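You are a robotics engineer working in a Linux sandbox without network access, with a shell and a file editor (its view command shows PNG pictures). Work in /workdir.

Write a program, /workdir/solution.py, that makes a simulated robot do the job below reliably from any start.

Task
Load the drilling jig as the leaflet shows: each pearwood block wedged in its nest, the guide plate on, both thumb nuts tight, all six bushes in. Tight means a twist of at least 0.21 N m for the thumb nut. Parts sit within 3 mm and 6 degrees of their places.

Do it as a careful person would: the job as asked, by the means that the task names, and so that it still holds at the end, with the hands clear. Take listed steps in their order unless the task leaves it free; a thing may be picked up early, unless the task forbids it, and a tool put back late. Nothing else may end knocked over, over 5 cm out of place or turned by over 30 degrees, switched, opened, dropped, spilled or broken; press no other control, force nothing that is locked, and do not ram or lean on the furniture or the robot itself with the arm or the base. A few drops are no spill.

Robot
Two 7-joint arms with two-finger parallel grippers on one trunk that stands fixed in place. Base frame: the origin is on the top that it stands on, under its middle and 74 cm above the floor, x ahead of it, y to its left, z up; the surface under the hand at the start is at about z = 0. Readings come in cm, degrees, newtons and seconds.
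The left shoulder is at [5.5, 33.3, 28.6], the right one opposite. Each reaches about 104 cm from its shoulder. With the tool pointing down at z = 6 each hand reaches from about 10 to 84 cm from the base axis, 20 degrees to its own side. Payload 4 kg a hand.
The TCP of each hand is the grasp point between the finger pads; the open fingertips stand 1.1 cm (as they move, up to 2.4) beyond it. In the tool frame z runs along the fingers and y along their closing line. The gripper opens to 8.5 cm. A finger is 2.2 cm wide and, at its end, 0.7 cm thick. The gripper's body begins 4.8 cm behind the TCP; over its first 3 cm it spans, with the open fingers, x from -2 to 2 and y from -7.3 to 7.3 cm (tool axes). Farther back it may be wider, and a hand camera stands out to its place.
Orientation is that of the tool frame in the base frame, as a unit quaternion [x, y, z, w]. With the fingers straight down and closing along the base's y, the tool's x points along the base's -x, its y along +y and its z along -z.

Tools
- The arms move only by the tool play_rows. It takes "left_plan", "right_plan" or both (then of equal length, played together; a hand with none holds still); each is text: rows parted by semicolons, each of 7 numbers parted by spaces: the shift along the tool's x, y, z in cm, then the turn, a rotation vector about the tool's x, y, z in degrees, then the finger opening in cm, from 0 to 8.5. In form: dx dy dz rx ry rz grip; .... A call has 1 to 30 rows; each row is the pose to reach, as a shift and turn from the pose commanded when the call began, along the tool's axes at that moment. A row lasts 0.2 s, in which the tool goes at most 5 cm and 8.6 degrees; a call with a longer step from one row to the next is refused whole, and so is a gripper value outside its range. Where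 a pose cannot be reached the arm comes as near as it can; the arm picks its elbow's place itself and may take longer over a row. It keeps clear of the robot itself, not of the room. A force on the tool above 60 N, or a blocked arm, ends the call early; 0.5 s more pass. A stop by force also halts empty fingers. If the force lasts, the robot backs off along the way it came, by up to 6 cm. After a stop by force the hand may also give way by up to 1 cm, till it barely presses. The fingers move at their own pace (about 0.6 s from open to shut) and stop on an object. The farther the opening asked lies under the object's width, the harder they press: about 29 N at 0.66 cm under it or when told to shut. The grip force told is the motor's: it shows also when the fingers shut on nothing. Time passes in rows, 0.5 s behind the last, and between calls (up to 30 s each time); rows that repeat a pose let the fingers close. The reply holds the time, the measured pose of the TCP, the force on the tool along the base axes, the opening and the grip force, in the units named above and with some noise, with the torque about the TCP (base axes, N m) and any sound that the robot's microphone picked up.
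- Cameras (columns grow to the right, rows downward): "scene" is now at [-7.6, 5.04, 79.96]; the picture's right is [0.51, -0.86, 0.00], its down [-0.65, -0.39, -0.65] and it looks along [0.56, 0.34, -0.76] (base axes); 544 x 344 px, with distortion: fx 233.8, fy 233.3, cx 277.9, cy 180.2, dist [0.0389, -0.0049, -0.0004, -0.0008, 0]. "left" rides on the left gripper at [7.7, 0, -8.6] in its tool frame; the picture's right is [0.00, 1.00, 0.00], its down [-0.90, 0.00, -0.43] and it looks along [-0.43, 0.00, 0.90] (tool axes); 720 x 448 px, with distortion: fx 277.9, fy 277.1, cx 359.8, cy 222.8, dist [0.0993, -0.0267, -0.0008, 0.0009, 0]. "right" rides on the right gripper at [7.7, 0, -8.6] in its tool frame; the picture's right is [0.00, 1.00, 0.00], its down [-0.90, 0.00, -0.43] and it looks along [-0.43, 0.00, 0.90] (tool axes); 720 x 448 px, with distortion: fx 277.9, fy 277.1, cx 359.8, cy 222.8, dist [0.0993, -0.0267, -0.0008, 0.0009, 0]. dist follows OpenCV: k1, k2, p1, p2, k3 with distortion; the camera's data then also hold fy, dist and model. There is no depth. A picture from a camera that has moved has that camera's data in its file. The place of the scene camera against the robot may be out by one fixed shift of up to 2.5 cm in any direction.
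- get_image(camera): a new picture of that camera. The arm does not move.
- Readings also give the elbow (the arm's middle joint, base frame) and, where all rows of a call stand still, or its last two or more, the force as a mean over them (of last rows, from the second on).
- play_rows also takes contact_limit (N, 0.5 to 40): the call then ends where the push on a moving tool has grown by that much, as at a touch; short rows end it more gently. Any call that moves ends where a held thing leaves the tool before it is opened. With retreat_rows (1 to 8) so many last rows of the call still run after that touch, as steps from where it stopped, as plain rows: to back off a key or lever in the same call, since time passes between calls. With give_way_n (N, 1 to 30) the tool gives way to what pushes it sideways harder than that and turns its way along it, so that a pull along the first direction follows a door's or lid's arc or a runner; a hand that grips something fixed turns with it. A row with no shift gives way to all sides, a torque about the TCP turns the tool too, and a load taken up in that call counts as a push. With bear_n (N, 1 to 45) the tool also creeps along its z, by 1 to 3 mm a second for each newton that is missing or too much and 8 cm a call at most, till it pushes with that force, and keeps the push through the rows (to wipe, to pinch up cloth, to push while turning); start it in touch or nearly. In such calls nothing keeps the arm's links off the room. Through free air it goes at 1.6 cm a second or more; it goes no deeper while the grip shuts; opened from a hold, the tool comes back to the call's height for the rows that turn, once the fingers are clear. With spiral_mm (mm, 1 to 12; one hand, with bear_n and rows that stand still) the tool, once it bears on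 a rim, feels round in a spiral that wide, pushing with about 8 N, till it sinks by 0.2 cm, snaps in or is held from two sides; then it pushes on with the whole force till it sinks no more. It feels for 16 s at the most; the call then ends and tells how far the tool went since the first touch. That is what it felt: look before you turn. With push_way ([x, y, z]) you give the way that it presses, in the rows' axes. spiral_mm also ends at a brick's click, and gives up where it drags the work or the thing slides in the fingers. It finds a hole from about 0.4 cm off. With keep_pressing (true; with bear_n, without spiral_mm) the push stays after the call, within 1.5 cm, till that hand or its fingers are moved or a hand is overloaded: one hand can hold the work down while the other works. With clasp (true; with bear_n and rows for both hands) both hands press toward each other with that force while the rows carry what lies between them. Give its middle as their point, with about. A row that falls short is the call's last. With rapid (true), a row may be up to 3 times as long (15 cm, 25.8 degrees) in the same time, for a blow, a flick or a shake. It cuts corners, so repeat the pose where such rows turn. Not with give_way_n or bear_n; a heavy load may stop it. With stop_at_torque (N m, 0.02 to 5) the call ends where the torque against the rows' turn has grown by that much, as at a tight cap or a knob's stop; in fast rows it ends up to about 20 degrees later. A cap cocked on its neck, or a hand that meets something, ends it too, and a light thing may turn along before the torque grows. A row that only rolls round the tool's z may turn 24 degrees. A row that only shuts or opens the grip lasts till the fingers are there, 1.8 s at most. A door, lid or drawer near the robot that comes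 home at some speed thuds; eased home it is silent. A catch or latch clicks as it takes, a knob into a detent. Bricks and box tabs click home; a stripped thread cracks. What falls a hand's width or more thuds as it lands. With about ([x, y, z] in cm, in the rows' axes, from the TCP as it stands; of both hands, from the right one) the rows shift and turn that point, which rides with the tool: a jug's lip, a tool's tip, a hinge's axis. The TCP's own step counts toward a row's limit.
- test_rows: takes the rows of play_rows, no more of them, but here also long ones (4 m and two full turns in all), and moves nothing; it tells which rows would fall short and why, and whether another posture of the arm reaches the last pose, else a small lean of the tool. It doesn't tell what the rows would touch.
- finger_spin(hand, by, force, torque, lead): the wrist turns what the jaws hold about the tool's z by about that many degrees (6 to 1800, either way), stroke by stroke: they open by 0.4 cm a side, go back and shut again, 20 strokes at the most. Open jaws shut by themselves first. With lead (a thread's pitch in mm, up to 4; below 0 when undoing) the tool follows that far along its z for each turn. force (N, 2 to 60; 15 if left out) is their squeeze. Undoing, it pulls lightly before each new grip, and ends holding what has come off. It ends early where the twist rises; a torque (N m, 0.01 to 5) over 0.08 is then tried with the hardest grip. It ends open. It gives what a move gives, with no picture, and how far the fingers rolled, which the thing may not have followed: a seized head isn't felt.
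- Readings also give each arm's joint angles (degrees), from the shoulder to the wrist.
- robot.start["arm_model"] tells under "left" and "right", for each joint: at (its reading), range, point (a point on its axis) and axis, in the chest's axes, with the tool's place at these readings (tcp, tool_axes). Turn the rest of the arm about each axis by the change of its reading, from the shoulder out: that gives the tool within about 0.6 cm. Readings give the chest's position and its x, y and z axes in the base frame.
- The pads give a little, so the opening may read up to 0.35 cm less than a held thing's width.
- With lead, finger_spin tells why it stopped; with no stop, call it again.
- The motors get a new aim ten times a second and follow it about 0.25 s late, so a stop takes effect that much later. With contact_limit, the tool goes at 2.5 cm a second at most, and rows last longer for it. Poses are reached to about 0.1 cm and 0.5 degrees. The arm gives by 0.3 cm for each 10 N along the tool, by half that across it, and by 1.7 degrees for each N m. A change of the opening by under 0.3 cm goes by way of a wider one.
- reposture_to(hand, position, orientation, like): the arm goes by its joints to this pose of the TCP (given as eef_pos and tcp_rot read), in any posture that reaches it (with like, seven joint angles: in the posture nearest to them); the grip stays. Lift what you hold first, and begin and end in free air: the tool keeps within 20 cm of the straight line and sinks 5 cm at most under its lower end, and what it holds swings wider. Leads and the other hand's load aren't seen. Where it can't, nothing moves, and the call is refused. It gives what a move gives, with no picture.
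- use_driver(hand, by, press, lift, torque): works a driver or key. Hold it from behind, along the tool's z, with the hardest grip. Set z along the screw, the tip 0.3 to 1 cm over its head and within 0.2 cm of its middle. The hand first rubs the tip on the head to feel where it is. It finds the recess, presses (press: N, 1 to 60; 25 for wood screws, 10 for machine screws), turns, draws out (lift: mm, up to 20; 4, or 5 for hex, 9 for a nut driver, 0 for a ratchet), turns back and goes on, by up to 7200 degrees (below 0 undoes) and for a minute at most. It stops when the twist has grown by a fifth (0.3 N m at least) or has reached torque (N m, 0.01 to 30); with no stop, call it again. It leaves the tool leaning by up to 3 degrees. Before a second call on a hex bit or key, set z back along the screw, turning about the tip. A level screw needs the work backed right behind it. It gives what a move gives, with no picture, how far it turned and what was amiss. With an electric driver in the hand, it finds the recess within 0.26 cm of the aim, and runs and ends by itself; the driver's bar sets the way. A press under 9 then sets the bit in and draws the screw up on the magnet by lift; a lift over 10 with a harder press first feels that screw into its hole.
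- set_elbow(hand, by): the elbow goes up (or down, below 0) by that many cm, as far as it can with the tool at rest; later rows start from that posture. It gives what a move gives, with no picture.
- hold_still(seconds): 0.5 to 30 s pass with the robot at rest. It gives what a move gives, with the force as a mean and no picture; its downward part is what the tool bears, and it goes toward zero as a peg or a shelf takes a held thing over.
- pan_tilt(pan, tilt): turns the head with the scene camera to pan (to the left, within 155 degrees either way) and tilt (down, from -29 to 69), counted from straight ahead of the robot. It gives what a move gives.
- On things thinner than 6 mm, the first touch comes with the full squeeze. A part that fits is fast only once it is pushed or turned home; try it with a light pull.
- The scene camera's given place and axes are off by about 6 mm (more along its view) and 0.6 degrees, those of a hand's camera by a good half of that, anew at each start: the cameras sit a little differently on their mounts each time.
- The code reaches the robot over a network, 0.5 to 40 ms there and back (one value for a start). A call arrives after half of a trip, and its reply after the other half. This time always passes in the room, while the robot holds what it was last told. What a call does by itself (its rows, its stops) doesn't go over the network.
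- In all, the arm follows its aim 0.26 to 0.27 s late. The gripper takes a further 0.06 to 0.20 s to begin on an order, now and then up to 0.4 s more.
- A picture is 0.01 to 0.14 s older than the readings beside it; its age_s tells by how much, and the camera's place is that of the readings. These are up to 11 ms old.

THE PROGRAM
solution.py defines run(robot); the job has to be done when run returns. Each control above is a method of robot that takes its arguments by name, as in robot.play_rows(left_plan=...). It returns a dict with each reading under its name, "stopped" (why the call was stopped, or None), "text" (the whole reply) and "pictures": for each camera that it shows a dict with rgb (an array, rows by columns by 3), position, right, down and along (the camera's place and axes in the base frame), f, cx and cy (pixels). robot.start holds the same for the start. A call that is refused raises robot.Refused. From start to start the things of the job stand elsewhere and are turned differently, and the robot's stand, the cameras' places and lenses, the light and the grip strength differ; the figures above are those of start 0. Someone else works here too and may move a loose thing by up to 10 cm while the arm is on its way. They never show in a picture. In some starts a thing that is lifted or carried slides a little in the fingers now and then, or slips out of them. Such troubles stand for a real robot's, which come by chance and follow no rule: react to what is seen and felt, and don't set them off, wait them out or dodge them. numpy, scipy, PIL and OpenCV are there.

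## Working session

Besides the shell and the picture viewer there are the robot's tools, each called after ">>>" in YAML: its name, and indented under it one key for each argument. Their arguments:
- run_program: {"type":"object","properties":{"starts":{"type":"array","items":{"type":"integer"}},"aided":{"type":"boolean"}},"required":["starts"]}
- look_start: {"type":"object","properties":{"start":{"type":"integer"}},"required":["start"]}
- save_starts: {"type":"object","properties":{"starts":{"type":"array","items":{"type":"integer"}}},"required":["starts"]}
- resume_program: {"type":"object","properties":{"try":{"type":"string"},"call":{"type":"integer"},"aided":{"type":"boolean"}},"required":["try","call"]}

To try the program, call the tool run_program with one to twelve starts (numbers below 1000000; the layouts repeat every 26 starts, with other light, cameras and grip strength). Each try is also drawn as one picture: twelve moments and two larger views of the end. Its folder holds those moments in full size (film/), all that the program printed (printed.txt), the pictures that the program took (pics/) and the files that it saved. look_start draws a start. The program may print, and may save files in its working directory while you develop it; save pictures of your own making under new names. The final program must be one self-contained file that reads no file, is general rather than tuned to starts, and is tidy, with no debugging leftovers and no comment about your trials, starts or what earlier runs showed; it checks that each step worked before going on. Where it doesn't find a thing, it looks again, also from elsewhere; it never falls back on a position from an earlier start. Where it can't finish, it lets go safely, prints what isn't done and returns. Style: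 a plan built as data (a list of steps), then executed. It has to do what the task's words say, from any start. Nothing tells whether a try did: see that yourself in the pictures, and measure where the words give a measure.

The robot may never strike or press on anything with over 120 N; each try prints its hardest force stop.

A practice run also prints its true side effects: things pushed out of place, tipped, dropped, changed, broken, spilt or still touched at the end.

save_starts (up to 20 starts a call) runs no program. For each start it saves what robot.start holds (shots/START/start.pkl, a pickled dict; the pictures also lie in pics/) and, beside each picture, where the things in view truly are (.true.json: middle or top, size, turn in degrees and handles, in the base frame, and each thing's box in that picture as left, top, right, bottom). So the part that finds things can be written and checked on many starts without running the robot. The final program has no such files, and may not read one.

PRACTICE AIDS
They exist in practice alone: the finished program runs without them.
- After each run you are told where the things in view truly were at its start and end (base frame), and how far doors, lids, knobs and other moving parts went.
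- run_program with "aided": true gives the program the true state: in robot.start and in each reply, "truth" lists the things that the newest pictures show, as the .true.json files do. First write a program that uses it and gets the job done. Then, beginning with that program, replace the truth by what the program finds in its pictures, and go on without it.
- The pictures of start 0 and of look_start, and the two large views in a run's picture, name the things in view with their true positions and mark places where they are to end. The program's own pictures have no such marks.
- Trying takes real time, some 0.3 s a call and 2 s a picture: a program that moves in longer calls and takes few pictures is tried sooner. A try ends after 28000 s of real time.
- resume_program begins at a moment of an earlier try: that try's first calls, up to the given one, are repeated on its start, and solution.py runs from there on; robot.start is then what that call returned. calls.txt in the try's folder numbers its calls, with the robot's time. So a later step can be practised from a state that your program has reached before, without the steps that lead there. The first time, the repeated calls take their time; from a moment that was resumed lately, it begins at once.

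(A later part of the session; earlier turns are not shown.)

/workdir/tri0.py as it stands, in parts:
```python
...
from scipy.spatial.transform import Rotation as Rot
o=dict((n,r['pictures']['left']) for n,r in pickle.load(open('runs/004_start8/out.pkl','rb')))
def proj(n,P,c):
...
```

```bash
cd /workdir; cat > grid.py <<'E'
import pickle,cv2,numpy as np
from scipy.spatial.transform import Rotation as Rot
o=pickle.load(open('runs/005_start8/out.pkl','rb'))
d={n:(r,l) for n,r,l in o}
def rect(n,ax,S=26,u=(-10,10),w=(-15,4),off=0):
    r,l=d[n];p=r['pictures']['right'];R=Rot.from_quat(l['left_tcp_rot']).as_matrix();t=np.array(l['left_eef_pos'])
    U,W=np.meshgrid(np.arange(u[0],u[1],1/S),np.arange(w[0],w[1],1/S))
    P=t+U[...,None]*R[:,ax]+W[...,None]*R[:,2]+np.array([0,-off,0])
    q=(P-p['position'])@np.array([p['right'],p['down'],p['along']]).T
    x,y=q[...,0]/q[...,2],q[...,1]/q[...,2];k1,k2,p1,p2,_=p['dist'];rr=x*x+y*y;g=1+k1*rr+k2*rr*rr
    im=cv2.remap(p['rgb'][...,::-1].copy(),(p['f']*x*g+p['cx']).astype('f4'),(p['fy']*y*g+p['cy']).astype('f4'),cv2.INTER_CUBIC)
    im=(255*(im/255.)**.7).astype('u1')
    for a in range(u[0],u[1]):
        cv2.line(im,(int((a-u[0])*S),0),(int((a-u[0])*S),999),(0,0,255) if a%5==0 else (0,200,0),1) if a%1==0 else 0
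    for a in range(w[0],w[1]):
        cv2.line(im,(0,int((a-w[0])*S)),(999,int((a-w[0])*S)),(0,0,255) if a%5==0 else (0,200,0),1)
    return im
a=np.hstack([rect('grip8.5',1,u=(-9,9),off=1),rect('grip4.5',1,u=(-9,9),off=1),rect('grip0',1,u=(-9,9),off=1)])
b=np.hstack([rect('side2',0,u=(-7,11),off=1.2),rect('side85',0,u=(-7,11),off=5),rect('grip2',1,u=(-9,9),off=1)])
cv2.imwrite('v/a.png',np.vstack([a,b]))
E
python3 grid.py; python3 -c "
import pickle,numpy as np
from scipy.spatial.transform import Rotation as Rot
for s in range(0,28,3):
    st=pickle.load(open(f'/workdir/shots/{s}/start.pkl','rb'));p=st['pictures']['left'];R=Rot.from_quat(st['left_tcp_rot']).as_matrix()
    print(s,np.round(R.T@(p['position']-st['left_eef_pos']),2),np.round(R.T@p['along'],4),np.round(R.T@p['right'],4),p['f'],p['fy'],p['cx'],p['cy'],p['dist'],p['rgb'].shape,st['arm_model']['left']['point'][0])
"
```

```text
0 [ 7.59  0.03 -8.7 ] [-4.310e-01  4.000e-04  9.023e-01] [ 2.e-04  1.e+00 -3.e-04] 277.9 277.1 359.8 222.8 [ 0.0993 -0.0267 -0.0008  0.0009  0.    ] (448, 720, 3) [6.0, 33.0, -12.83]
3 [ 7.76 -0.05 -8.69] [-4.302e-01  5.000e-04  9.027e-01] [-2.e-04  1.e+00 -6.e-04] 277.9 277.1 359.8 222.8 [ 0.0993 -0.0267 -0.0008  0.0009  0.    ] (448, 720, 3) [6.0, 33.0, -12.83]
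6 [ 7.76  0.09 -8.73] [-4.305e-01  2.000e-04  9.026e-01] [1.1e-03 1.0e+00 3.0e-04] 277.9 277.1 359.8 222.8 [ 0.0993 -0.0267 -0.0008  0.0009  0.    ] (448, 720, 3) [6.0, 33.0, -12.83]
9 [ 7.74 -0.07 -8.69] [-4.293e-01 -2.000e-04  9.032e-01] [0.0022 1.     0.0013] 277.9 277.1 359.8 222.8 [ 0.0993 -0.0267 -0.0008  0.0009  0.    ] (448, 720, 3) [6.0, 33.0, -12.83]
12 [ 7.74  0.06 -8.7 ] [-4.310e-01 -3.000e-04  9.024e-01] [-1.7e-03  1.0e+00 -5.0e-04] 277.9 277.1 359.8 222.8 [ 0.0993 -0.0267 -0.0008  0.0009  0.    ] (448, 720, 3) [6.0, 33.0, -12.83]
15 [ 7.63  0.06 -8.69] [-4.293e-01  2.000e-04  9.032e-01] [1.2e-03 1.0e+00 4.0e-04] 277.9 277.1 359.8 222.8 [ 0.0993 -0.0267 -0.0008  0.0009  0.    ] (448, 720, 3) [6.0, 33.0, -12.83]
18 [ 7.59 -0.05 -8.68] [-4.306e-01  4.000e-04  9.025e-01] [-8.e-04  1.e+00 -9.e-04] 277.9 277.1 359.8 222.8 [ 0.0993 -0.0267 -0.0008  0.0009  0.    ] (448, 720, 3) [6.0, 33.0, -12.83]
21 [ 7.79 -0.05 -8.71] [-4.301e-01  5.000e-04  9.028e-01] [-2.e-04  1.e+00 -7.e-04] 277.9 277.1 359.8 222.8 [ 0.0993 -0.0267 -0.0008  0.0009  0.    ] (448, 720, 3) [6.0, 33.0, -12.83]
24 [ 7.64 -0.08 -8.66] [-4.313e-01  4.000e-04  9.022e-01] [ 5.e-04  1.e+00 -2.e-04] 277.9 277.1 359.8 222.8 [ 0.0993 -0.0267 -0.0008  0.0009  0.    ] (448, 720, 3) [6.0, 33.0, -12.83]
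27 [ 7.7   0.07 -8.65] [-4.313e-01 -2.000e-04  9.023e-01] [-2.4e-03  1.0e+00 -9.0e-04] 277.9 277.1 359.8 222.8 [ 0.0993 -0.0267 -0.0008  0.0009  0.    ] (448, 720, 3) [6.0, 33.0, -12.83]
```

View /workdir/v/a.png

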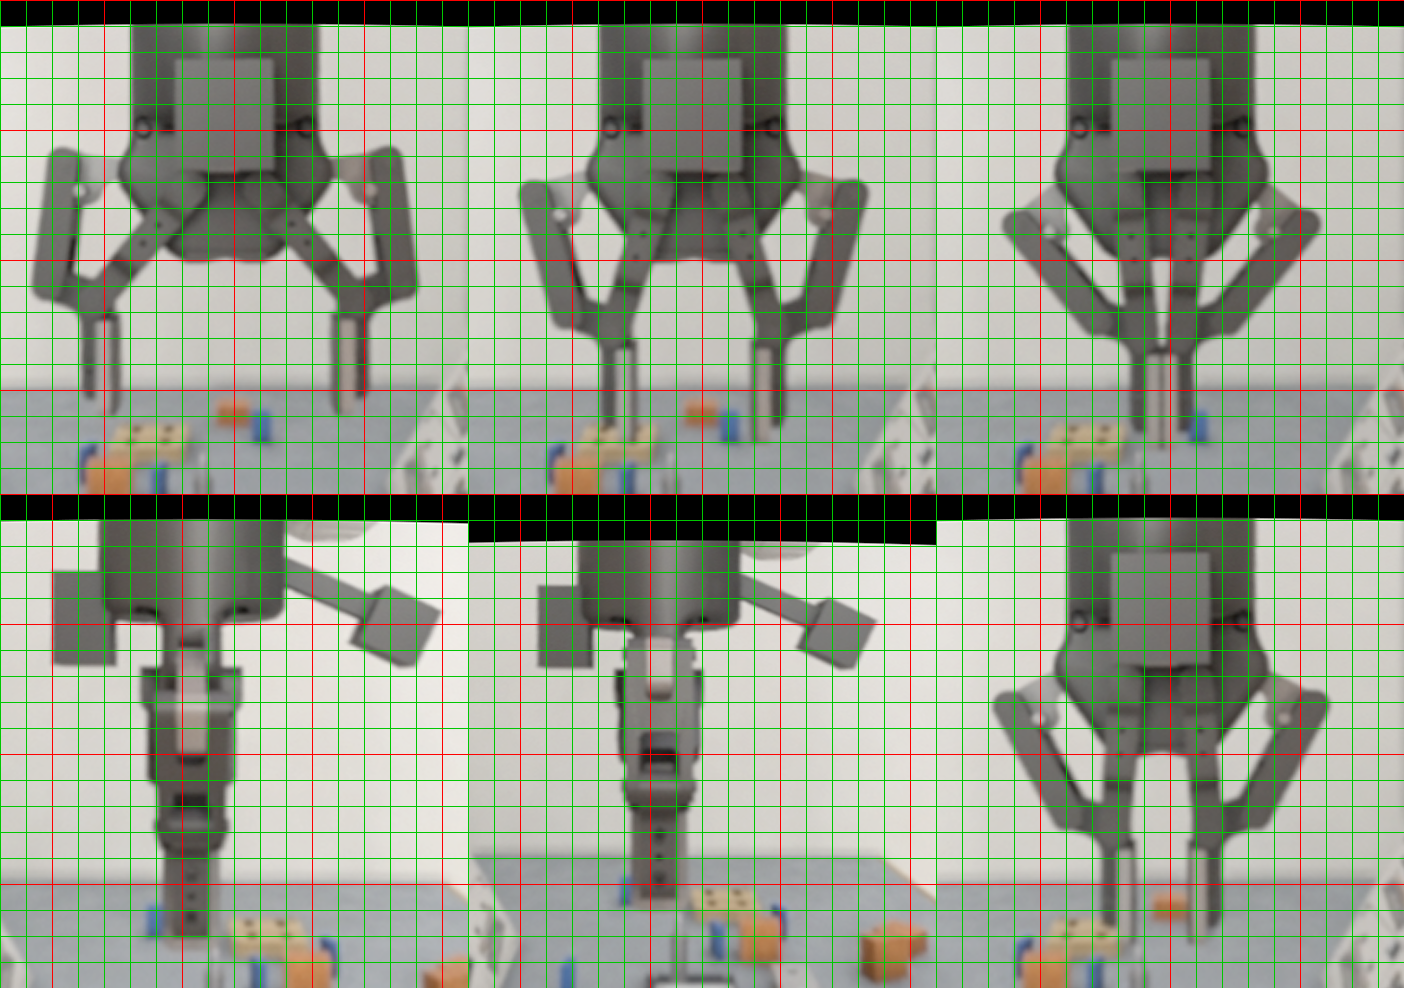

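```bash
cd /workdir; python3 -c "
import pickle,numpy as np
from scipy.spatial.transform import Rotation as Rot
o=pickle.load(open('runs/005_start8/out.pkl','rb'))
st=pickle.load(open('shots/8/start.pkl','rb'))
for n,r,l in [('start',st,st)]+o:
    if 'left' in r['pictures']:
        p=r['pictures']['left'];R=Rot.from_quat(l['left_tcp_rot']).as_matrix()
        Rc=np.array([p['right'],p['down'],p['along']]).T
        s,c=np.sin(np.radians(25.5)),np.cos(np.radians(25.5))
        M=np.array([[0,1,0],[-c,0,-s],[-s,0,c]]).T
        R2=Rc@M.T
        print(n,np.round(R2.T@(p['position']-l['left_eef_pos']),2),np.round(Rot.from_matrix(R.T@R2).as_rotvec(degrees=True),2),l['left_eef_pos'],l['left_tcp_rot'])
"

```

```text
start [ 7.76  0.07 -8.71] [-0.04  0.06 -0.  ] [43.85, 46.54, 27.64] [0.001, 1.0, 0.0, 0.001]
own8.5 [ 7.78 -0.08 -8.66] [0.02 0.03 0.05] [36.01, 21.91, 23.99] [0.707, 0.707, -0.002, 0.001]
own4.5 [ 7.78 -0.08 -8.66] [0.02 0.02 0.05] [36.01, 21.91, 23.99] [0.707, 0.707, -0.002, 0.001]
own2 [ 7.77 -0.08 -8.66] [0.02 0.02 0.05] [36.01, 21.92, 23.99] [0.707, 0.707, -0.002, 0.001]
own0 [ 7.78 -0.08 -8.66] [0.02 0.02 0.05] [36.01, 21.91, 23.99] [0.707, 0.707, -0.002, 0.001]
wedge_own0 [ 7.76  0.02 -8.68] [0.03 0.07 0.07] [44.7, 57.88, 4.54] [0.183, 0.983, 0.01, 0.012]
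wedge_own [ 7.75  0.08 -8.7 ] [-0.01 -0.05 -0.01] [36.32, 19.83, 26.83] [-0.002, 1.0, 0.001, -0.001]
small_own0 [ 7.74  0.08 -8.71] [0.01 0.   0.02] [43.96, 50.16, 2.94] [-0.005, 1.0, 0.001, -0.003]
small_own [ 7.71  0.08 -8.69] [ 0.01 -0.03  0.12] [36.14, 19.68, 26.91] [-0.003, 1.0, 0.0, -0.002]
large_own0 [ 7.75 -0.04 -8.69] [-0.04  0.03  0.03] [43.26, 35.0, 3.02] [0.704, 0.71, -0.002, -0.002]
large_own [ 7.76  0.08 -8.67] [-0.01  0.03  0.05] [36.41, 19.71, 26.85] [-0.004, 1.0, 0.0, -0.002]
nut_own0 [ 7.76 -0.02 -8.69] [-0.01  0.08 -0.04] [31.65, 23.42, 4.18] [0.706, 0.708, -0.001, 0.001]
nut_own [ 7.74  0.07 -8.66] [0.02 0.03 0.01] [36.29, 19.85, 26.97] [-0.004, 1.0, 0.002, -0.001]
```

```bash
mkdir -p /workdir/src; cd /workdir/src; cat > a_geom.py <<'E'
import itertools

import cv2
import numpy as np
from scipy import ndimage
from scipy.spatial.transform import Rotation

# ---------------------------------------------------------------- geometry

EX, EY, EZ = np.eye(3)


def unit(v):
    return v / np.maximum(np.linalg.norm(v, axis=-1, keepdims=True), 1e-9)


def turn(axis, degrees):
    return cv2.Rodrigues(unit(np.asarray(axis, float)) * np.radians(degrees))[0]


def rotvec(R):
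    return Rotation.from_matrix(R).as_rotvec(degrees=True)


def pose(R=np.eye(3), t=(0, 0, 0)):
    T = np.eye(4)
    T[:3, :3], T[:3, 3] = R, t
    return T


def inverse(T):
    return pose(T[:3, :3].T, -T[:3, :3].T @ T[:3, 3])


def carry(T, points):
    return np.asarray(points, float) @ T[:3, :3].T + T[:3, 3]


def shifted(T, by):
    return pose(T[:3, :3], T[:3, 3] + by)


def nudged(T, step):
    """T shifted by step[:3] and turned about its own origin by step[3:] (radians)."""
    return pose(cv2.Rodrigues(np.array(step[3:6]))[0] @ T[:3, :3], T[:3, 3] + step[:3])


def angle(a, b):
    return np.degrees(np.arccos(np.clip(unit(a) @ unit(b), -1, 1)))


def bearing(v):
    return np.degrees(np.arctan2(v[1], v[0]))


def wrap(degrees, period=360):
    return (degrees + period / 2) % period - period / 2


def swing(a, b):
    """The smallest turn that takes direction a to direction b."""
    axis = np.cross(a, b)
    if np.linalg.norm(axis) < 1e-9:
        axis = np.cross(a, EX if abs(a[0]) < 0.9 else EY)
    return turn(axis, angle(a, b))


def rectangle(x0, x1, y0, y1, z):
    return np.array([(x0, y0, z), (x1, y0, z), (x1, y1, z), (x0, y1, z)], float)


class Shape:
    """A solid made of boxes and upright cylinders, with the edges that a camera sees on it."""

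    def __init__(self, spacing=0.3):
        self.spacing = spacing
        self.boxes, self.rods = np.zeros((0, 6)), np.zeros((0, 5))
        self.points, self.tangents = np.zeros((0, 3)), np.zeros((0, 3))
        self.skin = np.zeros((0, 3))

    def add_edge(self, points, tangents):
        self.points = np.vstack([self.points, points])
        self.tangents = np.vstack([self.tangents, tangents])

    def line(self, a, b):
        n = max(1, round(np.linalg.norm(b - a) / self.spacing))
        self.add_edge(a + np.outer((np.arange(n) + 0.5) / n, b - a), np.tile(unit(b - a), (n, 1)))

    def loft(self, *loops):
        """Edges round each loop of corners, and from each loop to the next."""
        for loop in loops:
            for a, b in zip(loop, np.roll(loop, 1, axis=0)):
                self.line(a, b)
        for lower, upper in zip(loops, loops[1:]):
            for a, b in zip(lower, upper):
                self.line(a, b)

    def ring(self, x, y, z, radius):
        n = max(8, round(2 * np.pi * radius / self.spacing))
        a = np.arange(n) * 2 * np.pi / n
        self.add_edge(np.c_[x + radius * np.cos(a), y + radius * np.sin(a), np.full(n, z)],
                      np.c_[-np.sin(a), np.cos(a), np.zeros(n)])

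    def box(self, x0, x1, y0, y1, z0, z1, edges=True):
        low, high = np.sort([(x0, y0, z0), (x1, y1, z1)], axis=0)
        self.boxes = np.vstack([self.boxes, np.r_[(low + high) / 2, (high - low) / 2]])
        if edges:
            self.loft(rectangle(x0, x1, y0, y1, z0), rectangle(x0, x1, y0, y1, z1))

    def rod(self, x, y, radius, z0, z1, rims=(True, True)):
        self.rods = np.vstack([self.rods, (x, y, (z0 + z1) / 2, radius, (z1 - z0) / 2)])
        for z, shown in zip((z0, z1), rims):
            if shown:
                self.ring(x, y, z, radius)

    def finish(self, gap=0.35):
        """Covers the surface with points, for clearance checks."""
        def steps(half):
            return np.linspace(-half, half, int(2 * half / gap) + 2)
        skin = []
        for box in self.boxes:
            grid = np.stack(np.meshgrid(*map(steps, box[3:])), -1).reshape(-1, 3)
            skin.append(box[:3] + grid[(np.abs(grid) > box[3:] - 1e-6).any(axis=1)])
        for x, y, z, radius, half in self.rods:
            for r in np.linspace(radius, 0, int(radius / gap) + 2):
                a, h = np.meshgrid(np.linspace(0, 2 * np.pi, int(7 * r / gap) + 4, endpoint=False),
                                   steps(half) if r == radius else (-half, half))
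                skin.append(np.c_[x + r * np.cos(a.ravel()), y + r * np.sin(a.ravel()), z + h.ravel()])
        self.skin = np.vstack(skin)
        self.radius = np.linalg.norm(self.skin, axis=1).max()
        return self

    def outline(self, eye):
        """Edge points and their tangents, with the cylinders' limbs as seen from eye."""
        points, tangents = [self.points], [self.tangents]
        for x, y, z, radius, half in self.rods:
            away = np.hypot(eye[0] - x, eye[1] - y)
            if away > radius:
                n = max(1, round(2 * half / self.spacing))
                heights = z + half * ((2 * np.arange(n) + 1) / n - 1)
                for side in (-1, 1):
                    a = np.arctan2(eye[1] - y, eye[0] - x) + side * np.arccos(radius / away)
                    points.append(np.c_[np.full(n, x + radius * np.cos(a)), np.full(n, y + radius * np.sin(a)), heights])
                    tangents.append(np.tile(EZ, (n, 1)))
        return np.vstack(points), np.vstack(tangents)

    def hides(self, points, eye, grow):
        """Which of the points the solid, grown by so much, hides from eye."""
        ray = eye - points
        ray = np.where(np.abs(ray) < 1e-9, 1e-9, ray)[:, None]
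        hidden = np.zeros(len(points), bool)
        if len(self.boxes):
            middle = (self.boxes[:, :3] - points[:, None]) / ray
            half = (self.boxes[:, 3:] + grow) / np.abs(ray)
            hidden |= (np.maximum((middle - half).max(2), 0) < np.minimum((middle + half).min(2), 1)).any(1)
        if len(self.rods):
            to = self.rods[:, :3] - points[:, None]
            length = (ray[..., :2] ** 2).sum(2)
            middle = (to[..., :2] * ray[..., :2]).sum(2) / length
            square = middle ** 2 - ((to[..., :2] ** 2).sum(2) - (self.rods[:, 3] + grow) ** 2) / length
            half = np.sqrt(np.maximum(square, 0))
            level, rise = to[..., 2] / ray[..., 2], (self.rods[:, 4] + grow) / np.abs(ray[..., 2])
            enter = np.maximum(np.maximum(middle - half, level - rise), 0)
            hidden |= (enter < np.minimum(np.minimum(middle + half, level + rise), 1)).any(1)
        return hidden

    def distance(self, points):
        """Signed distance of each point from the solid."""
        def gap(q):
            return np.sqrt((np.maximum(q, 0) ** 2).sum(2)) + np.minimum(q.max(2), 0)
        best = np.full(len(points), np.inf)
        if len(self.boxes):
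            best = gap(np.abs(points[:, None] - self.boxes[:, :3]) - self.boxes[:, 3:]).min(1)
        if len(self.rods):
            to = points[:, None] - self.rods[:, :3]
            q = np.stack([np.hypot(to[..., 0], to[..., 1]), np.abs(to[..., 2])], 2) - self.rods[:, 3:]
            best = np.minimum(best, gap(q).min(1))
        return best


E
cat > b_models.py <<'E'
# ---------------------------------------------------------------- the kit and the hand (cm)

# The jig's frame lies on the bench midway between the studs; x points away from the label.
STUD_Y, SHOULDER_Z, STUD_TOP = 14.0, 6.05, 8.1
POCKET_X = (-4.0, 1.6)
NESTS = ((8.5, 1.42, 1.2, 2.4), (3.2, 2.38, 3.2, 4.4),
         (-3.2, 2.38, 3.2, 4.4), (-8.5, 1.42, 1.2, 2.4))    # y, half width, floor, rim
SMALL_HOLES, LARGE_HOLES = (4.5, 2.0, -2.0, -4.5), (8.5, -8.5)
WALL = 0.6


def jig_shape():
    s = Shape(0.5)
    s.box(-5.9, 3.4, -16.5, 16.5, 0, 0.8, edges=False)
    s.loft(rectangle(-5.9, 3.4, -16.5, 16.5, 0.8))
    x0, x1 = POCKET_X
    for y, half, floor, rim in NESTS:
        outer = (x0 - WALL, x1 + WALL, y - half - WALL, y + half + WALL)
        s.box(*outer, 0.7, floor, edges=False)
        s.box(outer[0], x0, *outer[2:], 0.7, rim, edges=False)
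        s.box(x1, outer[1], *outer[2:], 0.7, rim, edges=False)
        s.box(*outer[:3], y - half, 0.7, rim, edges=False)
        s.box(*outer[:2], y + half, outer[3], 0.7, rim, edges=False)
        s.loft(rectangle(*outer, 0.8), rectangle(*outer, rim))
        s.loft(rectangle(x0, x1, y - half, y + half, rim))
    for y in (STUD_Y, -STUD_Y):
        s.rod(0, y, 0.9, 0.8, SHOULDER_Z, rims=(False, True))
        s.rod(0, y, 0.4, SHOULDER_Z, STUD_TOP, rims=(False, True))
    return s.finish()


def plate_shape():
    s = Shape(0.3)
    s.box(-1.9, 1.9, -15.8, 15.8, -0.5, 0.5)
    for holes, radius in ((SMALL_HOLES, 0.53), (LARGE_HOLES, 1.13), ((STUD_Y, -STUD_Y), 0.48)):
        for y in holes:
            s.ring(0, y, 0.5, radius)
    return s.finish()


def headed_shape(head, head_height, shank, shank_height, bore):
    """A bush or a nut about its middle, with z toward the head."""
    s = Shape(0.2)
    top = (head_height + shank_height) / 2
    s.rod(0, 0, head, top - head_height, top)
    s.rod(0, 0, shank, -top, top - head_height, rims=(True, False))
    s.ring(0, 0, top, bore)
    s.ring(0, 0, -top, bore)
    return s.finish()


def block_shape():
    s = Shape(0.3)
    s.box(-2.25, 2.25, -2.25, 2.25, -1.3, 1.3)
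    return s.finish()


def wedge_shape():
    """The wedge about its middle: x across its thickness, z toward its head."""
    s = Shape(0.2)
    s.box(-0.5, 0.5, -1.2, 1.2, -1.5, 2.0, edges=False)
    s.box(-0.3, 0.3, -1.2, 1.2, -2.0, -1.4, edges=False)
    s.loft(rectangle(-0.3, 0.3, -1.2, 1.2, -2.0), rectangle(-0.5, 0.5, -1.2, 1.2, -1.5),
           rectangle(-0.5, 0.5, -1.2, 1.2, 2.0))
    return s.finish()


SHAPES = {
    'jig': jig_shape(), 'plate': plate_shape(), 'block': block_shape(), 'wedge': wedge_shape(),
    'small bush': headed_shape(0.8, 1.2, 0.5, 1.0, 0.25),
    'large bush': headed_shape(1.5, 1.2, 1.1, 1.0, 0.9),
    'nut': headed_shape(1.4, 1.0, 0.9, 0.5, 0.45),
}


def fingertip(opening):
    """How far the fingertips stand beyond the TCP."""
    return np.sqrt(5.71 ** 2 - (opening / 2 - 0.5) ** 2) - 3.28


def hand_shape(opening, with_camera=True):
    s = Shape()
    tip, gap = fingertip(opening), opening / 2
    for side in (-1, 1):
        for half, y0, y1, z0, z1 in ((1.1, gap, gap + 0.7, tip - 3.8, tip),
                                     (0.8, gap + 0.7, gap + 1.3, tip - 3.8, tip - 0.55),
                                     (1.4, gap, gap + 1.9, tip - 4.4, tip - 3.7),
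                                     (1.5, gap, gap + 3.3, tip - 5.6, tip - 4.3),
                                     (1.9, max(gap - 2.6, 0), max(gap + 3.3, 4.8), -7, tip - 5.6),
                                     (1.9, 0, max(gap + 3.3, 6.5), -9.4, -4.9)):
            s.box(-half, half, side * y0, side * y1, z0, z1, edges=False)
    if with_camera:
        s.box(-5.4, 3.8, -3.8, 3.8, -14, -8.4, edges=False)
        s.box(3.8, 10.1, -1.5, 1.5, -14, -8.4, edges=False)
        s.box(-4.7, 8.5, -4.7, 4.7, -32, -13, edges=False)
    return s


MOUNT = pose(turn(EY, -25.5) @ turn(EZ, 90), (7.7, 0, -8.68))    # the camera in the tool's frame


class Thing:
    def __init__(self, kind, T, shape=None):
        self.kind, self.T, self.shape = kind, T, shape or SHAPES[kind]
        self.score = 0.0

    @property
    def at(self):
        return self.T[:3, 3]

    def skin(self):
        return carry(self.T, self.shape.skin)

    def distance(self, points):
        return self.shape.distance(carry(inverse(self.T), points))

    def hides(self, points, eye, grow):
        back = inverse(self.T)
        return self.shape.hides(carry(back, points), carry(back, eye), grow)


E
cat > c_fit.py <<'E'
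# ---------------------------------------------------------------- pictures and edge fitting

def sample(image, uv):
    """The image's values at an array of pixel positions."""
    flat = uv.reshape(-1, 2).astype(np.float32)
    n = len(flat)
    flat = np.pad(flat, ((0, -n % 512 if n else 512), (0, 0))).reshape(-1, 512, 2)
    values = cv2.remap(image, flat, None, cv2.INTER_LINEAR, borderMode=cv2.BORDER_REPLICATE)
    return values.reshape(-1, *image.shape[2:])[:n].reshape(uv.shape[:-1] + image.shape[2:])


class Camera:
    """What all pictures of the hand camera share: its calibrated place on the hand."""

    def __init__(self):
        self.error = np.zeros(6)

    def mount(self):
        return MOUNT @ nudged(np.eye(4), self.error)


class View:
    def __init__(self, picture, opening, camera):
        self.camera = camera
        self.rgb = cv2.GaussianBlur(picture['rgb'].astype(np.float32), (0, 0), 0.6)
        u, _, vt = np.linalg.svd(np.array([picture['right'], picture['down'], picture['along']], float).T)
        self.tool = pose(u @ vt, picture['position']) @ inverse(MOUNT)
        self.focal = np.array([picture['f'], picture.get('fy', picture['f'])])
        self.centre = np.array([picture['cx'], picture['cy']])
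        self.dist = np.array(picture.get('dist', np.zeros(5)), float)
        self.size = np.array(self.rgb.shape[1::-1])
        self.hand = Thing('hand', self.tool, hand_shape(opening, with_camera=False))
        self.update()

    def update(self):
        self.T = self.tool @ self.camera.mount()
        self.eye = self.T[:3, 3]

    def project(self, points):
        """Pixel positions; points far outside the field of view land outside the picture."""
        q = (points - self.eye) @ self.T[:3, :3]
        depth = np.maximum(q[..., 2], 1e-3)
        x, y = q[..., 0] / depth, q[..., 1] / depth
        k1, k2, p1, p2, k3 = self.dist
        rr = np.minimum(x * x + y * y, 2.4)
        gain = 1 + rr * (k1 + rr * (k2 + rr * k3))
        xy = np.clip(x * y, -2, 2)
        u = x * gain + 2 * p1 * xy + p2 * (rr + 2 * np.minimum(x * x, 2.4))
        v = y * gain + 2 * p2 * xy + p1 * (rr + 2 * np.minimum(y * y, 2.4))
        return np.clip(np.stack([u, v], -1), -9, 9) * self.focal + self.centre

    def inside(self, uv, border=4):
        return ((uv > border) & (uv < self.size - 1 - border)).all(-1)

    def sees(self, points, things=(), margin=0.2):
        """Which points are in the picture and hidden neither by the hand nor by the things."""
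        seen = self.inside(self.project(points))
        for thing, grow in [(self.hand, margin)] + [(t, -0.02) for t in things]:
            if seen.any():
                seen[seen] = ~thing.hides(points[seen], self.eye, grow)
        return seen

    def edges(self, thing, others=(), margin=0.2):
        """The thing's visible edge points and tangents, in its own frame."""
        points, tangents = thing.shape.outline(carry(inverse(thing.T), self.eye))
        placed = carry(thing.T, points)
        seen = self.sees(placed, [thing, *others], margin)
        seen &= np.abs((unit(placed - self.eye) * (tangents @ thing.T[:3, :3].T)).sum(1)) < 0.97
        return points[seen], tangents[seen]

    def normals(self, points, tangents):
        uv = self.project(points)
        along = unit(self.project(points + 0.02 * tangents) - uv)
        return uv, along[..., ::-1] * (-1, 1)

    def find_edges(self, uv, normal, window):
        """Looks along each normal for an edge: its offset in pixels and how distinct it is (0 to 1)."""
        offsets = np.arange(-window - 1.5, window + 1.51, 0.5)
        line = uv[:, None] + offsets[:, None] * normal[:, None]
        along = normal[:, None, ::-1] * (-1, 1)
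        strip = [sample(self.rgb, line + k * along) for k in (-1, 0, 1)]
        profile = sum(strip) / 3
        level = 1.5 + 0.02 * profile.mean(2)[:, 1:-1]
        across = np.sqrt(((profile[:, 2:] - profile[:, :-2]) ** 2).mean(2)) / level
        lengthwise = np.sqrt(((strip[2] - strip[0])[:, 1:-1] ** 2).mean(2)) / (2 * level)
        before, here, after = across[:, :-2], across[:, 1:-1], across[:, 2:]
        offsets = offsets[2:-2]
        clear = np.maximum(here - 1.2 * lengthwise[:, 1:-1], 0)
        merit = (here >= before) * (here > after) * np.sqrt(clear) * np.exp(-0.8 * (offsets / window) ** 2)
        pick = np.arange(len(uv)), merit.argmax(1)
        bend = np.minimum(before[pick] - 2 * here[pick] + after[pick], -1e-6)
        offset = offsets[pick[1]] + np.clip(0.25 * (before[pick] - after[pick]) / bend, -0.3, 0.3)
        return offset, (merit[pick] > 0) * clear[pick] ** 2 / (clear[pick] ** 2 + 1)


FREE = np.array([0.1, 0.1, 0.1, 1, 1, 1])          # weights that hold a pose to its first guess
LEVEL = np.array([0.1, 0.1, 0.1, 1e9, 1e9, 1])
ON_BENCH = np.array([0.1, 0.1, 1e7, 1e9, 1e9, 1])
MOUNT_WEIGHT = np.array([10, 10, 10, 3e4, 3e4, 3e4])


def fit(thing, views, others=(), windows=(5, 3, 2, 1.5), hold=FREE, margin=0.2, calibrate=False):
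    """Moves the thing (and, to calibrate, the camera's mount) till its edges lie on the pictures' edges.

    Sets and returns the share of its visible edges that the pictures bear out."""
    moved = np.zeros(6)
    thing.score = thing.seen = 0
    for stage, window in enumerate(windows):
        if stage in (0, len(windows) // 2):
            edges = [view.edges(thing, others, margin) for view in views]
        matches = []
        for view, (points, tangents) in zip(views, edges):
            if len(points) > 3:
                uv, normal = view.normals(carry(thing.T, points), tangents @ thing.T[:3, :3].T)
                offset, weight = view.find_edges(uv, normal, window)
                matches.append((view, points, uv + offset[:, None] * normal, normal, weight))
        if not matches:
            return 0
        weight = np.concatenate([m[4] for m in matches])
        for _ in range(3):
            rows, misses = [], []
            for view, points, target, normal, _ in matches:
                placed = carry(thing.T, points)
                q = (placed - view.eye) @ view.T[:3, :3]
                g = np.c_[normal, -(normal * q[:, :2]).sum(1) / q[:, 2]] * (view.focal[0] / q[:, 2:])
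                gw = g @ view.T[:3, :3].T
                rows.append(np.c_[gw, np.cross(placed - thing.at, gw), -g, -np.cross(q, g)])
                misses.append(((target - view.project(placed)) * normal).sum(1))
            n = 12 if calibrate else 6
            J, miss = np.vstack(rows)[:, :n], np.concatenate(misses)
            w = weight / (1 + (miss / (0.35 * window)) ** 2)
            prior = np.r_[hold, MOUNT_WEIGHT][:n]
            offset = np.r_[moved, views[0].camera.error][:n]
            step = np.linalg.solve(J.T @ (J * w[:, None]) + np.diag(prior), J.T @ (w * miss) - prior * offset)
            thing.T = nudged(thing.T, step)
            moved += step[:6]
            if calibrate:
                views[0].camera.error += step[6:]
                for view in views:
                    view.update()
    thing.seen = len(miss)
    thing.score = float(np.mean(weight * np.exp(-0.5 * (miss / 0.8) ** 2)))
    return thing.score


E
cd ..; cat > dev.py <<'E'
import glob,pickle,sys,time,json
exec(''.join(open(f).read() for f in sorted(glob.glob('/workdir/src/[a-z]_*.py'))))
def draw(view,things,k=2,others=True,margin=0.2,crop=None):
    im=cv2.resize(np.clip(view.rgb,0,255).astype('u1')[...,::-1],None,fx=k,fy=k,interpolation=cv2.INTER_CUBIC)
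    for t in things:
        p,_=view.edges(t,[o for o in things if o is not t] if others else [],margin)
        for u in view.project(carry(t.T,p)):
            cv2.circle(im,tuple(np.round(((u+.5)*k-.5)*8).astype(int)),8,(0,0,255) if t.kind not in('block','nut') else (0,255,0),-1,cv2.LINE_AA,3)
    if crop is not None:
        c,w=crop;u=((view.project(np.array(c,float))+.5)*k).astype(int);im=cv2.copyMakeBorder(im,w,w,w,w,0);u=np.clip(u,0,view.size*k-1);im=im[u[1]:u[1]+2*w,u[0]:u[0]+2*w]
    return im
def tile(ims,n,name='v/a.png'):
    ims=list(ims)+[np.zeros_like(ims[0])]*(-len(ims)%n)
    cv2.imwrite(name,np.vstack([np.hstack(ims[i:i+n]) for i in range(0,len(ims),n)]))
E
cat > t1.py <<'E'
from dev import *
o=dict((n,r['pictures']['left']) for n,r in pickle.load(open('runs/004_start8/out.pkl','rb')))
cam=Camera()
V=[View(o[n],8.5,cam) for n in 'jig jig2 jig3 jig4 jig5 plate board blk'.split()]
J=Thing('jig',pose(t=(33.7,46,0)))
t=time.time()
print(fit(J,V,windows=(8,6,4,3,2,1.5,1.5),hold=ON_BENCH,calibrate=True),time.time()-t,J.at,rotvec(J.T[:3,:3]),cam.error[:3],np.degrees(cam.error[3:]))
P=Thing('plate',pose(t=(22.1,46,1.7)));print(fit(P,V,[J]),P.at,rotvec(P.T[:3,:3]))
# per-edge offsets: triangulate each straight edge / ring independently
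def edge3d(name,mk,hold):
    s=Shape(0.15);mk(s);t=Thing('e',pose(t=J.at if name[0]!='P' else P.at),s);T0=t.T.copy()
    t.T=T0;sc=fit(t,V,[J,P],windows=(2.5,2,1.5,1.5),hold=np.r_[hold,1e9,1e9,1e9])
    print(name,'%.2f'%sc,t.seen,np.round(t.at-T0[:3,3],3))
L=lambda a,b:(lambda s:s.line(np.array(a,float),np.array(b,float)))
f=[1,1,1]
edge3d('base far',L((3.4,-16,.8),(3.4,16,.8)),f);edge3d('base near',L((-5.9,-16,.8),(-5.9,16,.8)),f)
edge3d('base L',L((-5.5,16.5,.8),(3,16.5,.8)),f);edge3d('base R',L((-5.5,-16.5,.8),(3,-16.5,.8)),f)
for y,h,fl,rim in NESTS:
    for nm,w in (('out',WALL),('in',0)):
        edge3d(f'{y} {nm} far',L((1.6+w,y-h,rim),(1.6+w,y+h,rim)),f);edge3d(f'{y} {nm} near',L((-4-w,y-h,rim),(-4-w,y+h,rim)),f)
        edge3d(f'{y} {nm} +y',L((-3.8,y+h+w,rim),(1.4,y+h+w,rim)),f);edge3d(f'{y} {nm} -y',L((-3.8,y-h-w,rim),(1.4,y-h-w,rim)),f)
for y in (14,-14):
    edge3d('sh',lambda s:s.ring(0,y,SHOULDER_Z+.01,.9),f);edge3d('top',lambda s:s.ring(0,y,STUD_TOP+.01,.4),f)
for y,r in [(14,.48),(8.5,1.13),(4.5,.53),(2,.53),(-2,.53),(-4.5,.53),(-8.5,1.13),(-14,.48)]:
    edge3d('P%g'%y,lambda s:s.ring(0,y,.5,r),f)
tile([draw(V[i],[J,P])[:620] for i in (1,5)],1)
E
python3 t1.py
```

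```text
0.5675343061365922 0.24454569816589355 [ 3.36964670e+01  4.60121342e+01 -2.65068662e-07] [-2.10619863e-04 -8.87001718e-05  1.82778726e-02] [ 0.03692574 -0.02776927 -0.36521006] [ 0.14407357 -0.00764306 -0.16375039]
0.7036608000223035 [22.06059439 45.99184697  1.74030609] [ 0.05128882 -0.58912808 -0.08257529]
base far 0.69 775 [-0.009  4.513  0.101]
base near 0.75 1321 [0.003 0.143 0.061]
base L 0.71 211 [ 0.719 -0.038  0.03 ]
base R 0.43 267 [-4.453e+00  2.500e-02  1.000e-03]
8.5 out far 0.93 109 [ 0.159 -0.417  0.08 ]
8.5 out near 0.51 123 [-0.148 -1.897  0.122]
8.5 out +y 0.82 208 [1.893 0.016 0.027]
8.5 out -y 0.79 166 [ 0.886 -0.018 -0.117]
8.5 in far 0.83 112 [-0.05  -0.172  0.015]
8.5 in near 0.74 92 [-0.008  0.57  -0.031]
8.5 in +y 0.58 186 [ 2.141 -0.064 -0.02 ]
8.5 in -y 0.84 210 [ 0.858  0.097 -0.052]
3.2 out far 0.86 224 [ 0.149 -0.872 -0.053]
3.2 out near 0.69 178 [-0.088 -3.415 -0.045]
3.2 out +y 0.74 187 [-1.341e+00 -1.000e-03 -7.900e-02]
3.2 out -y 0.00 0 [-0.823  0.033 -0.068]
3.2 in far 0.89 196 [-0.059 -0.447 -0.055]
3.2 in near 0.72 148 [-0.005  1.43  -0.032]
3.2 in +y 0.90 186 [-0.027 -0.072 -0.133]
3.2 in -y 0.91 219 [-0.612  0.099 -0.141]
-3.2 out far 0.88 186 [ 0.143 -0.946 -0.056]
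-3.2 out near 0.77 189 [-0.08  -2.464 -0.051]
-3.2 out +y 0.51 168 [-2.992  0.01  -0.036]
-3.2 out -y 0.00 0 [-0.77   0.025 -0.084]
-3.2 in far 0.85 168 [-0.006 -0.802 -0.145]
-3.2 in near 0.75 166 [-0.002  0.765  0.043]
-3.2 in +y 0.93 140 [-0.407 -0.075 -0.125]
-3.2 in -y 0.46 205 [-1.842 -0.009  0.007]
-8.5 out far 0.95 81 [0.108 0.431 0.187]
-8.5 out near 0.21 95 [-0.105 -2.143  0.036]
-8.5 out +y 0.90 70 [ 0.021  0.042 -0.023]
-8.5 out -y 0.52 175 [-3.229  0.007  0.027]
-8.5 in far 0.74 92 [-0.032 -0.499  0.029]
-8.5 in near 0.65 88 [ 0.003 -0.776 -0.043]
-8.5 in +y 0.95 105 [-0.081 -0.065 -0.044]
-8.5 in -y 0.64 205 [ 1.157 -0.013  0.098]
sh 0.71 117 [0.016 0.015 0.001]
top 0.34 43 [ 0.022  0.017 -0.035]
sh 0.74 162 [ 0.02  -0.001  0.017]
top 0.50 43 [ 0.025  0.009 -0.044]
P14 0.77 60 [0.016 0.041 0.06 ]
P8.5 0.75 149 [0.014 0.034 0.036]
P4.5 0.84 47 [ 0.022 -0.04  -0.019]
P2 0.80 44 [ 0.005 -0.049 -0.008]
P-2 0.85 44 [0.003 0.051 0.049]
P-4.5 0.88 44 [0.013 0.056 0.055]
P-8.5 0.84 83 [ 0.001 -0.003  0.043]
P-14 0.00 0 [0. 0. 0.]
```

View /workdir/v/a.png

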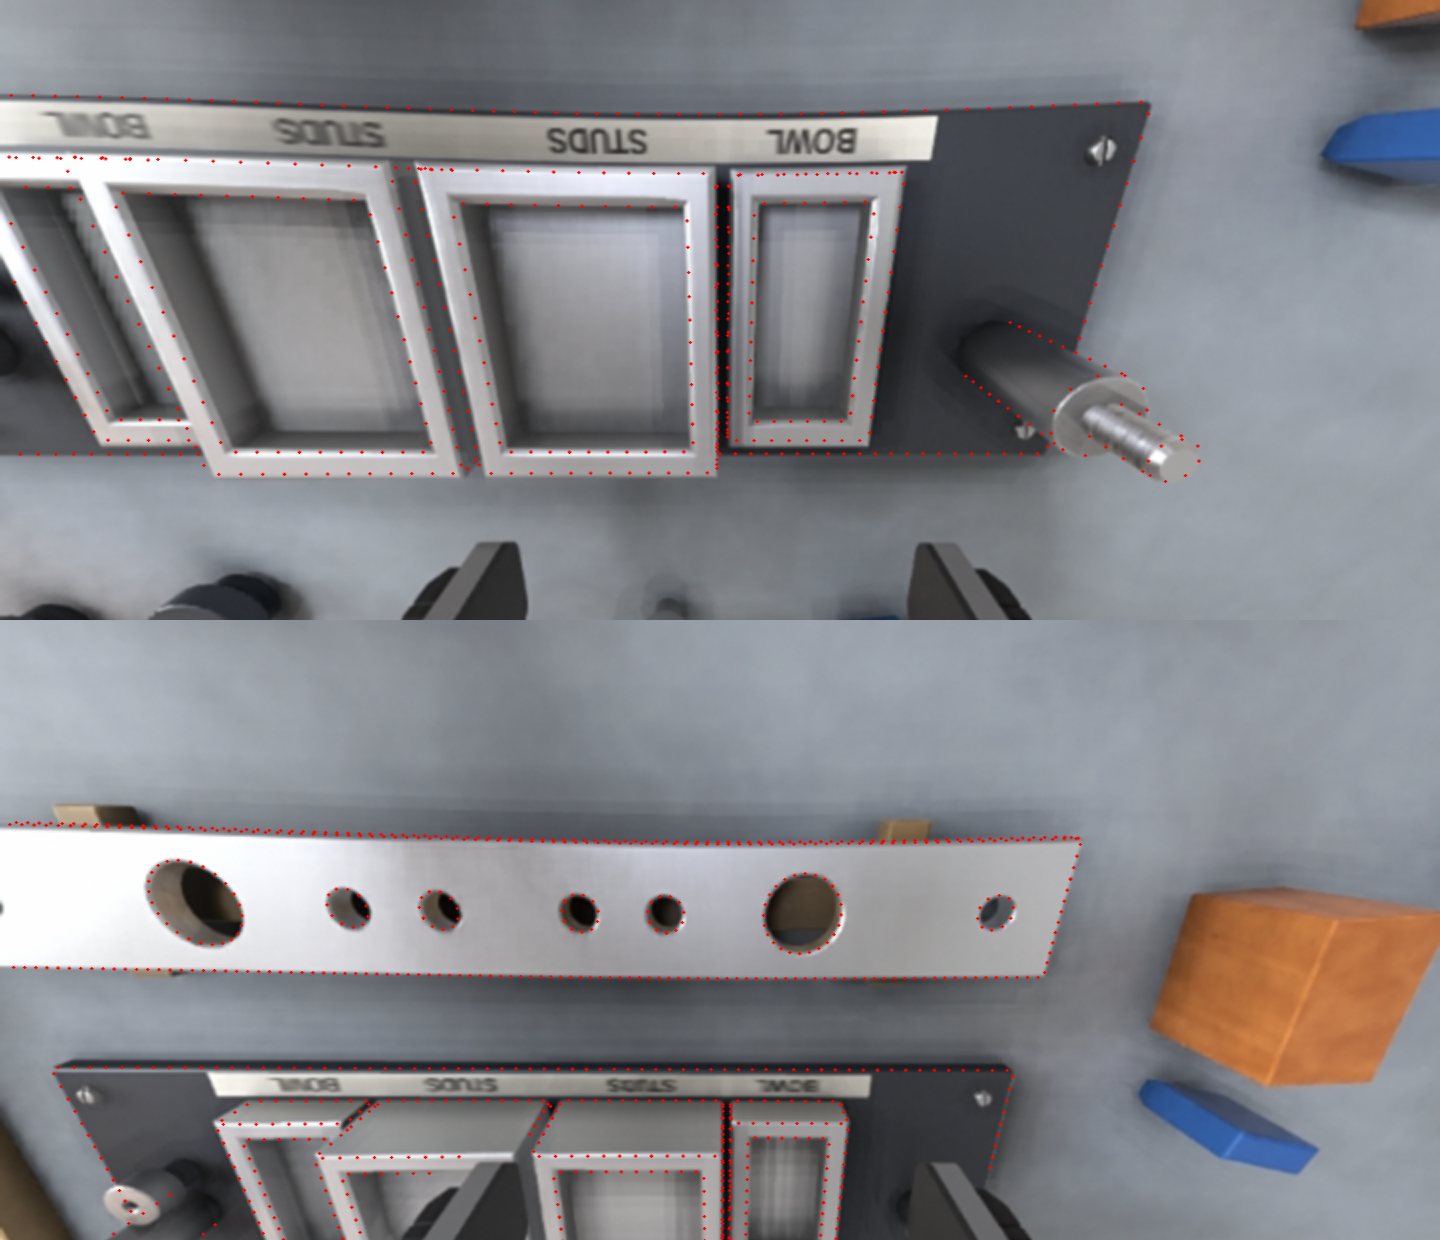

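```bash
cd /workdir; python3 - <<'E'
s=open('src/b_models.py').read()
a=s.index("STUD_Y, SH");b=s.index("def plate_shape")
s=s[:a]+'''STUD_Y, SHOULDER_Z, STUD_TOP = 14.0, 6.05, 8.1
POCKET_X = (-3.98, 1.57)
NESTS = ((8.5, 1.35, 1.2, 2.4), (3.2, 2.3, 3.1, 4.3),
         (-3.2, 2.3, 3.1, 4.3), (-8.5, 1.35, 1.2, 2.4))    # y, half width, floor, rim
SMALL_HOLES, LARGE_HOLES = (4.45, 1.95, -1.95, -4.45), (8.5, -8.5)


def jig_shape():
    s = Shape(0.5)
    s.box(-5.9, 3.4, -16.5, 16.5, 0, 0.8, edges=False)
    s.loft(rectangle(-5.9, 3.4, -16.5, 16.5, 0.8))
    x0, x1 = POCKET_X
    for y, half, floor, rim in NESTS:
        outer = (-4.72, 2.33, y - half - 0.68, y + half + 0.68)
        s.box(*outer, 0.7, floor, edges=False)
        s.box(outer[0], x0, *outer[2:], 0.7, rim, edges=False)
        s.box(x1, outer[1], *outer[2:], 0.7, rim, edges=False)
        s.box(*outer[:3], y - half, 0.7, rim, edges=False)
        s.box(*outer[:2], y + half, outer[3], 0.7, rim, edges=False)
        s.loft(rectangle(*outer, 0.8), rectangle(*outer, rim))
        s.loft(rectangle(x0, x1, y - half, y + half, rim))
    for y in (STUD_Y, -STUD_Y):
        s.rod(0, y, 0.9, 0.8, SHOULDER_Z, rims=(False, True))
        s.rod(0, y, 0.4, SHOULDER_Z, STUD_TOP, rims=(False, False))
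    return s.finish()


'''+s[b:]
open('src/b_models.py','w').write(s)
E
cat > src/e_arm.py <<'E'
# ---------------------------------------------------------------- the arm

DOWN = np.diag([-1.0, 1.0, -1.0])


def tool_axes(facing, lean=0.0):
    """Fingers down with the camera toward the bearing `facing`; a positive lean raises the camera."""
    return turn(EZ, facing + 180) @ DOWN @ turn(EY, lean)


def between(A, B, shift=4.5, degrees=8.0):
    """Evenly spaced poses from A (left out) to B."""
    spin = rotvec(A[:3, :3].T @ B[:3, :3])
    n = int(max(np.linalg.norm(B[:3, 3] - A[:3, 3]) / shift, np.linalg.norm(spin) / degrees) + 0.999) or 1
    return [pose(A[:3, :3] @ cv2.Rodrigues(np.radians(spin) * i / n)[0], A[:3, 3] + (B[:3, 3] - A[:3, 3]) * i / n)
            for i in range(1, n + 1)]


class Arm:
    """One arm, moved in absolute poses."""

    def __init__(self, robot, side):
        self.robot, self.side, self.camera = robot, side, Camera()
        self.bias, self.grip = np.zeros(3), 8.5
        self.read(robot.start)
        self.bias = View(robot.start['pictures'][side], self.opening, self.camera).tool[:3, 3] - self.T[:3, 3]
        self.read(robot.start)

    def read(self, reply):
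        self.reply = reply
        self.T = pose(Rotation.from_quat(reply[self.side + '_tcp_rot']).as_matrix(),
                      np.array(reply[self.side + '_eef_pos']) + self.bias)
        self.force = np.array(reply[self.side + '_contact_force'], float)
        self.opening = reply[self.side + '_opening']
        return reply

    def rows(self, poses):
        back = inverse(self.T)
        return '; '.join(' '.join('%.3f' % v for v in (*(back @ T)[:3, 3], *rotvec((back @ T)[:3, :3]), self.grip))
                         for T in poses)

    def play(self, poses, **options):
        """Plays the poses; returns why the robot stopped early, if it did."""
        for i in range(0, len(poses), 28):
            part = poses[i:i + 28]
            part = between(self.T, part[0], 4.9, 8.5) + part[1:]
            self.read(self.robot.play_rows(**{self.side + '_plan': self.rows(part[:30])}, **options))
            if self.reply['stopped']:
                return self.reply['stopped']
        return None

    def move(self, T, step=4.5, **options):
        return self.play(between(self.T, T, step), **options)

    def set_grip(self, opening):
        self.grip = float(np.clip(opening, 0, 8.5))
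        return self.play([self.T])

    def settle(self, T, within=0.035, degrees=0.25, tries=6):
        """Trims the pose until the readings agree with T."""
        for _ in range(tries):
            if (np.linalg.norm((T[:3, 3] - self.T[:3, 3]) * (1, 1, 0.4)) < within
                    and np.linalg.norm(rotvec(T[:3, :3] @ self.T[:3, :3].T)) < degrees):
                break
            self.move(T)

    def look(self):
        view = View(self.robot.get_image(camera=self.side)['pictures'][self.side], self.opening, self.camera)
        self.T = view.tool
        return view


E
cat > ex4.py <<'E'
import pickle
def run(robot):
    A=Arm(robot,'left');B=Arm(robot,'right');out=[]
    B.move(pose(B.T[:3,:3],(32,-35,35)))
    tr=robot.start['truth'];JX,JY=33.7,[t for t in tr if 'plate' in t['name']][0]['centre'][1]
    def say(t):
        print(t,np.round(A.T[:3,3],2),np.round(A.force,1),A.reply['left_wrist_torque'],A.opening,A.reply['left_gripper_force'],[l for l in A.reply['text'].split('\n') if not l.startswith(('left_','right_','chest','head','clock','left joints'))])
    st={'f':180}
    def fly(p,f,lean=0,z=20):
        A.move(pose(tool_axes(st['f']),(*A.T[:2,3],z)))
        p0=A.T[:3,3];n=max(1,int(abs(f-st['f'])/60+1));ps=[A.T]
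        for i in range(1,n+1):
            ps+=between(ps[-1],pose(tool_axes(st['f']+(f-st['f'])*i/n),(*(p0[:2]+(np.array(p[:2])-p0[:2])*i/n),z)))
        ps+=between(ps[-1],pose(tool_axes(f,lean),p))
        A.play(ps[1:]);st['f']=f
        A.settle(pose(tool_axes(f,lean),p))
    def pick(xy,ztip,f,w,lean=0,off=0):
        R=tool_axes(f,lean);p=np.array([*xy,ztip])-R[:,2]*fingertip(w)+R[:,0]*off
        A.grip=w+1.2;fly(p+(0,0,3),f,lean);A.move(pose(R,p),1);A.settle(pose(R,p));A.set_grip(0);say('grip')
        A.move(pose(R,p+(0,0,6)),2)
        return p
    def snap(n): out.append((n,robot.get_image(camera='left'),A.opening))
    def tru(n): print([(t['centre'],t['yaw'],t['tilt']) for t in robot.get_image(camera='left')['truth'] if n in t['name']])
    A.move(shifted(A.T,(-8,0,4)))
    st['f']=180;fly((36,55,25),60,z=28)
    bl=[t for t in tr if 'block' in t['name']]
    flat=[t for t in bl if t['tilt']==0];edge=[t for t in bl if t['tilt']==90]
    for t,(y,h,fl,rim) in zip([edge[0],flat[0],flat[1],edge[1]],NESTS):
        H=2.6 if t['tilt']==0 else 4.5
        f=wrap(t['yaw']+90-45,180)+45
        pick(t['centre'][:2],H-1.1,f,4.5)
        z=fl+H-1.1+fingertip(4.5)
        fly((JX-1.0,JY+y,z+1.6),90);say('above');snap('blk')
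        A.move(shifted(A.T,(0,0,-2.2)),.3,contact_limit=5);say('down')
        A.move(shifted(A.T,(0,0,.05)));A.move(shifted(A.T,(.8,0,0)),.1,contact_limit=4);say('side')
        A.set_grip(5.5);A.move(shifted(A.T,(0,0,5)));tru('block')
    for k,(t,(y,h,fl,rim)) in enumerate(zip([t for t in tr if 'wedge' in t['name']],NESTS)):
        f=wrap(t['yaw']+90-45,180)+45
        pick(t['centre'][:2],3.0,f,2.4,off=-.65)
        z=fl+3+fingertip(2.4)
        fly((JX-3.46-.65,JY+y,z+6),0);A.move(shifted(A.T,(0,0,-4.4)));A.settle(pose(tool_axes(0),(JX-3.46-.65,JY+y,z+1.6)));say('above');snap('wedge')
        for i in range(9):
            A.move(shifted(A.T,(0,0,-.3)),.3);say('down')
            if A.force[2]>[20,30,12,40][k]:break
        snap('w in')
        A.set_grip(3.2);A.move(shifted(A.T,(0,0,5)));tru('wedge')
    pickle.dump(out,open('out.pkl','wb'))
E
cat src/[a-z]_*.py ex4.py > solution.py
```

```text
(no output)
```

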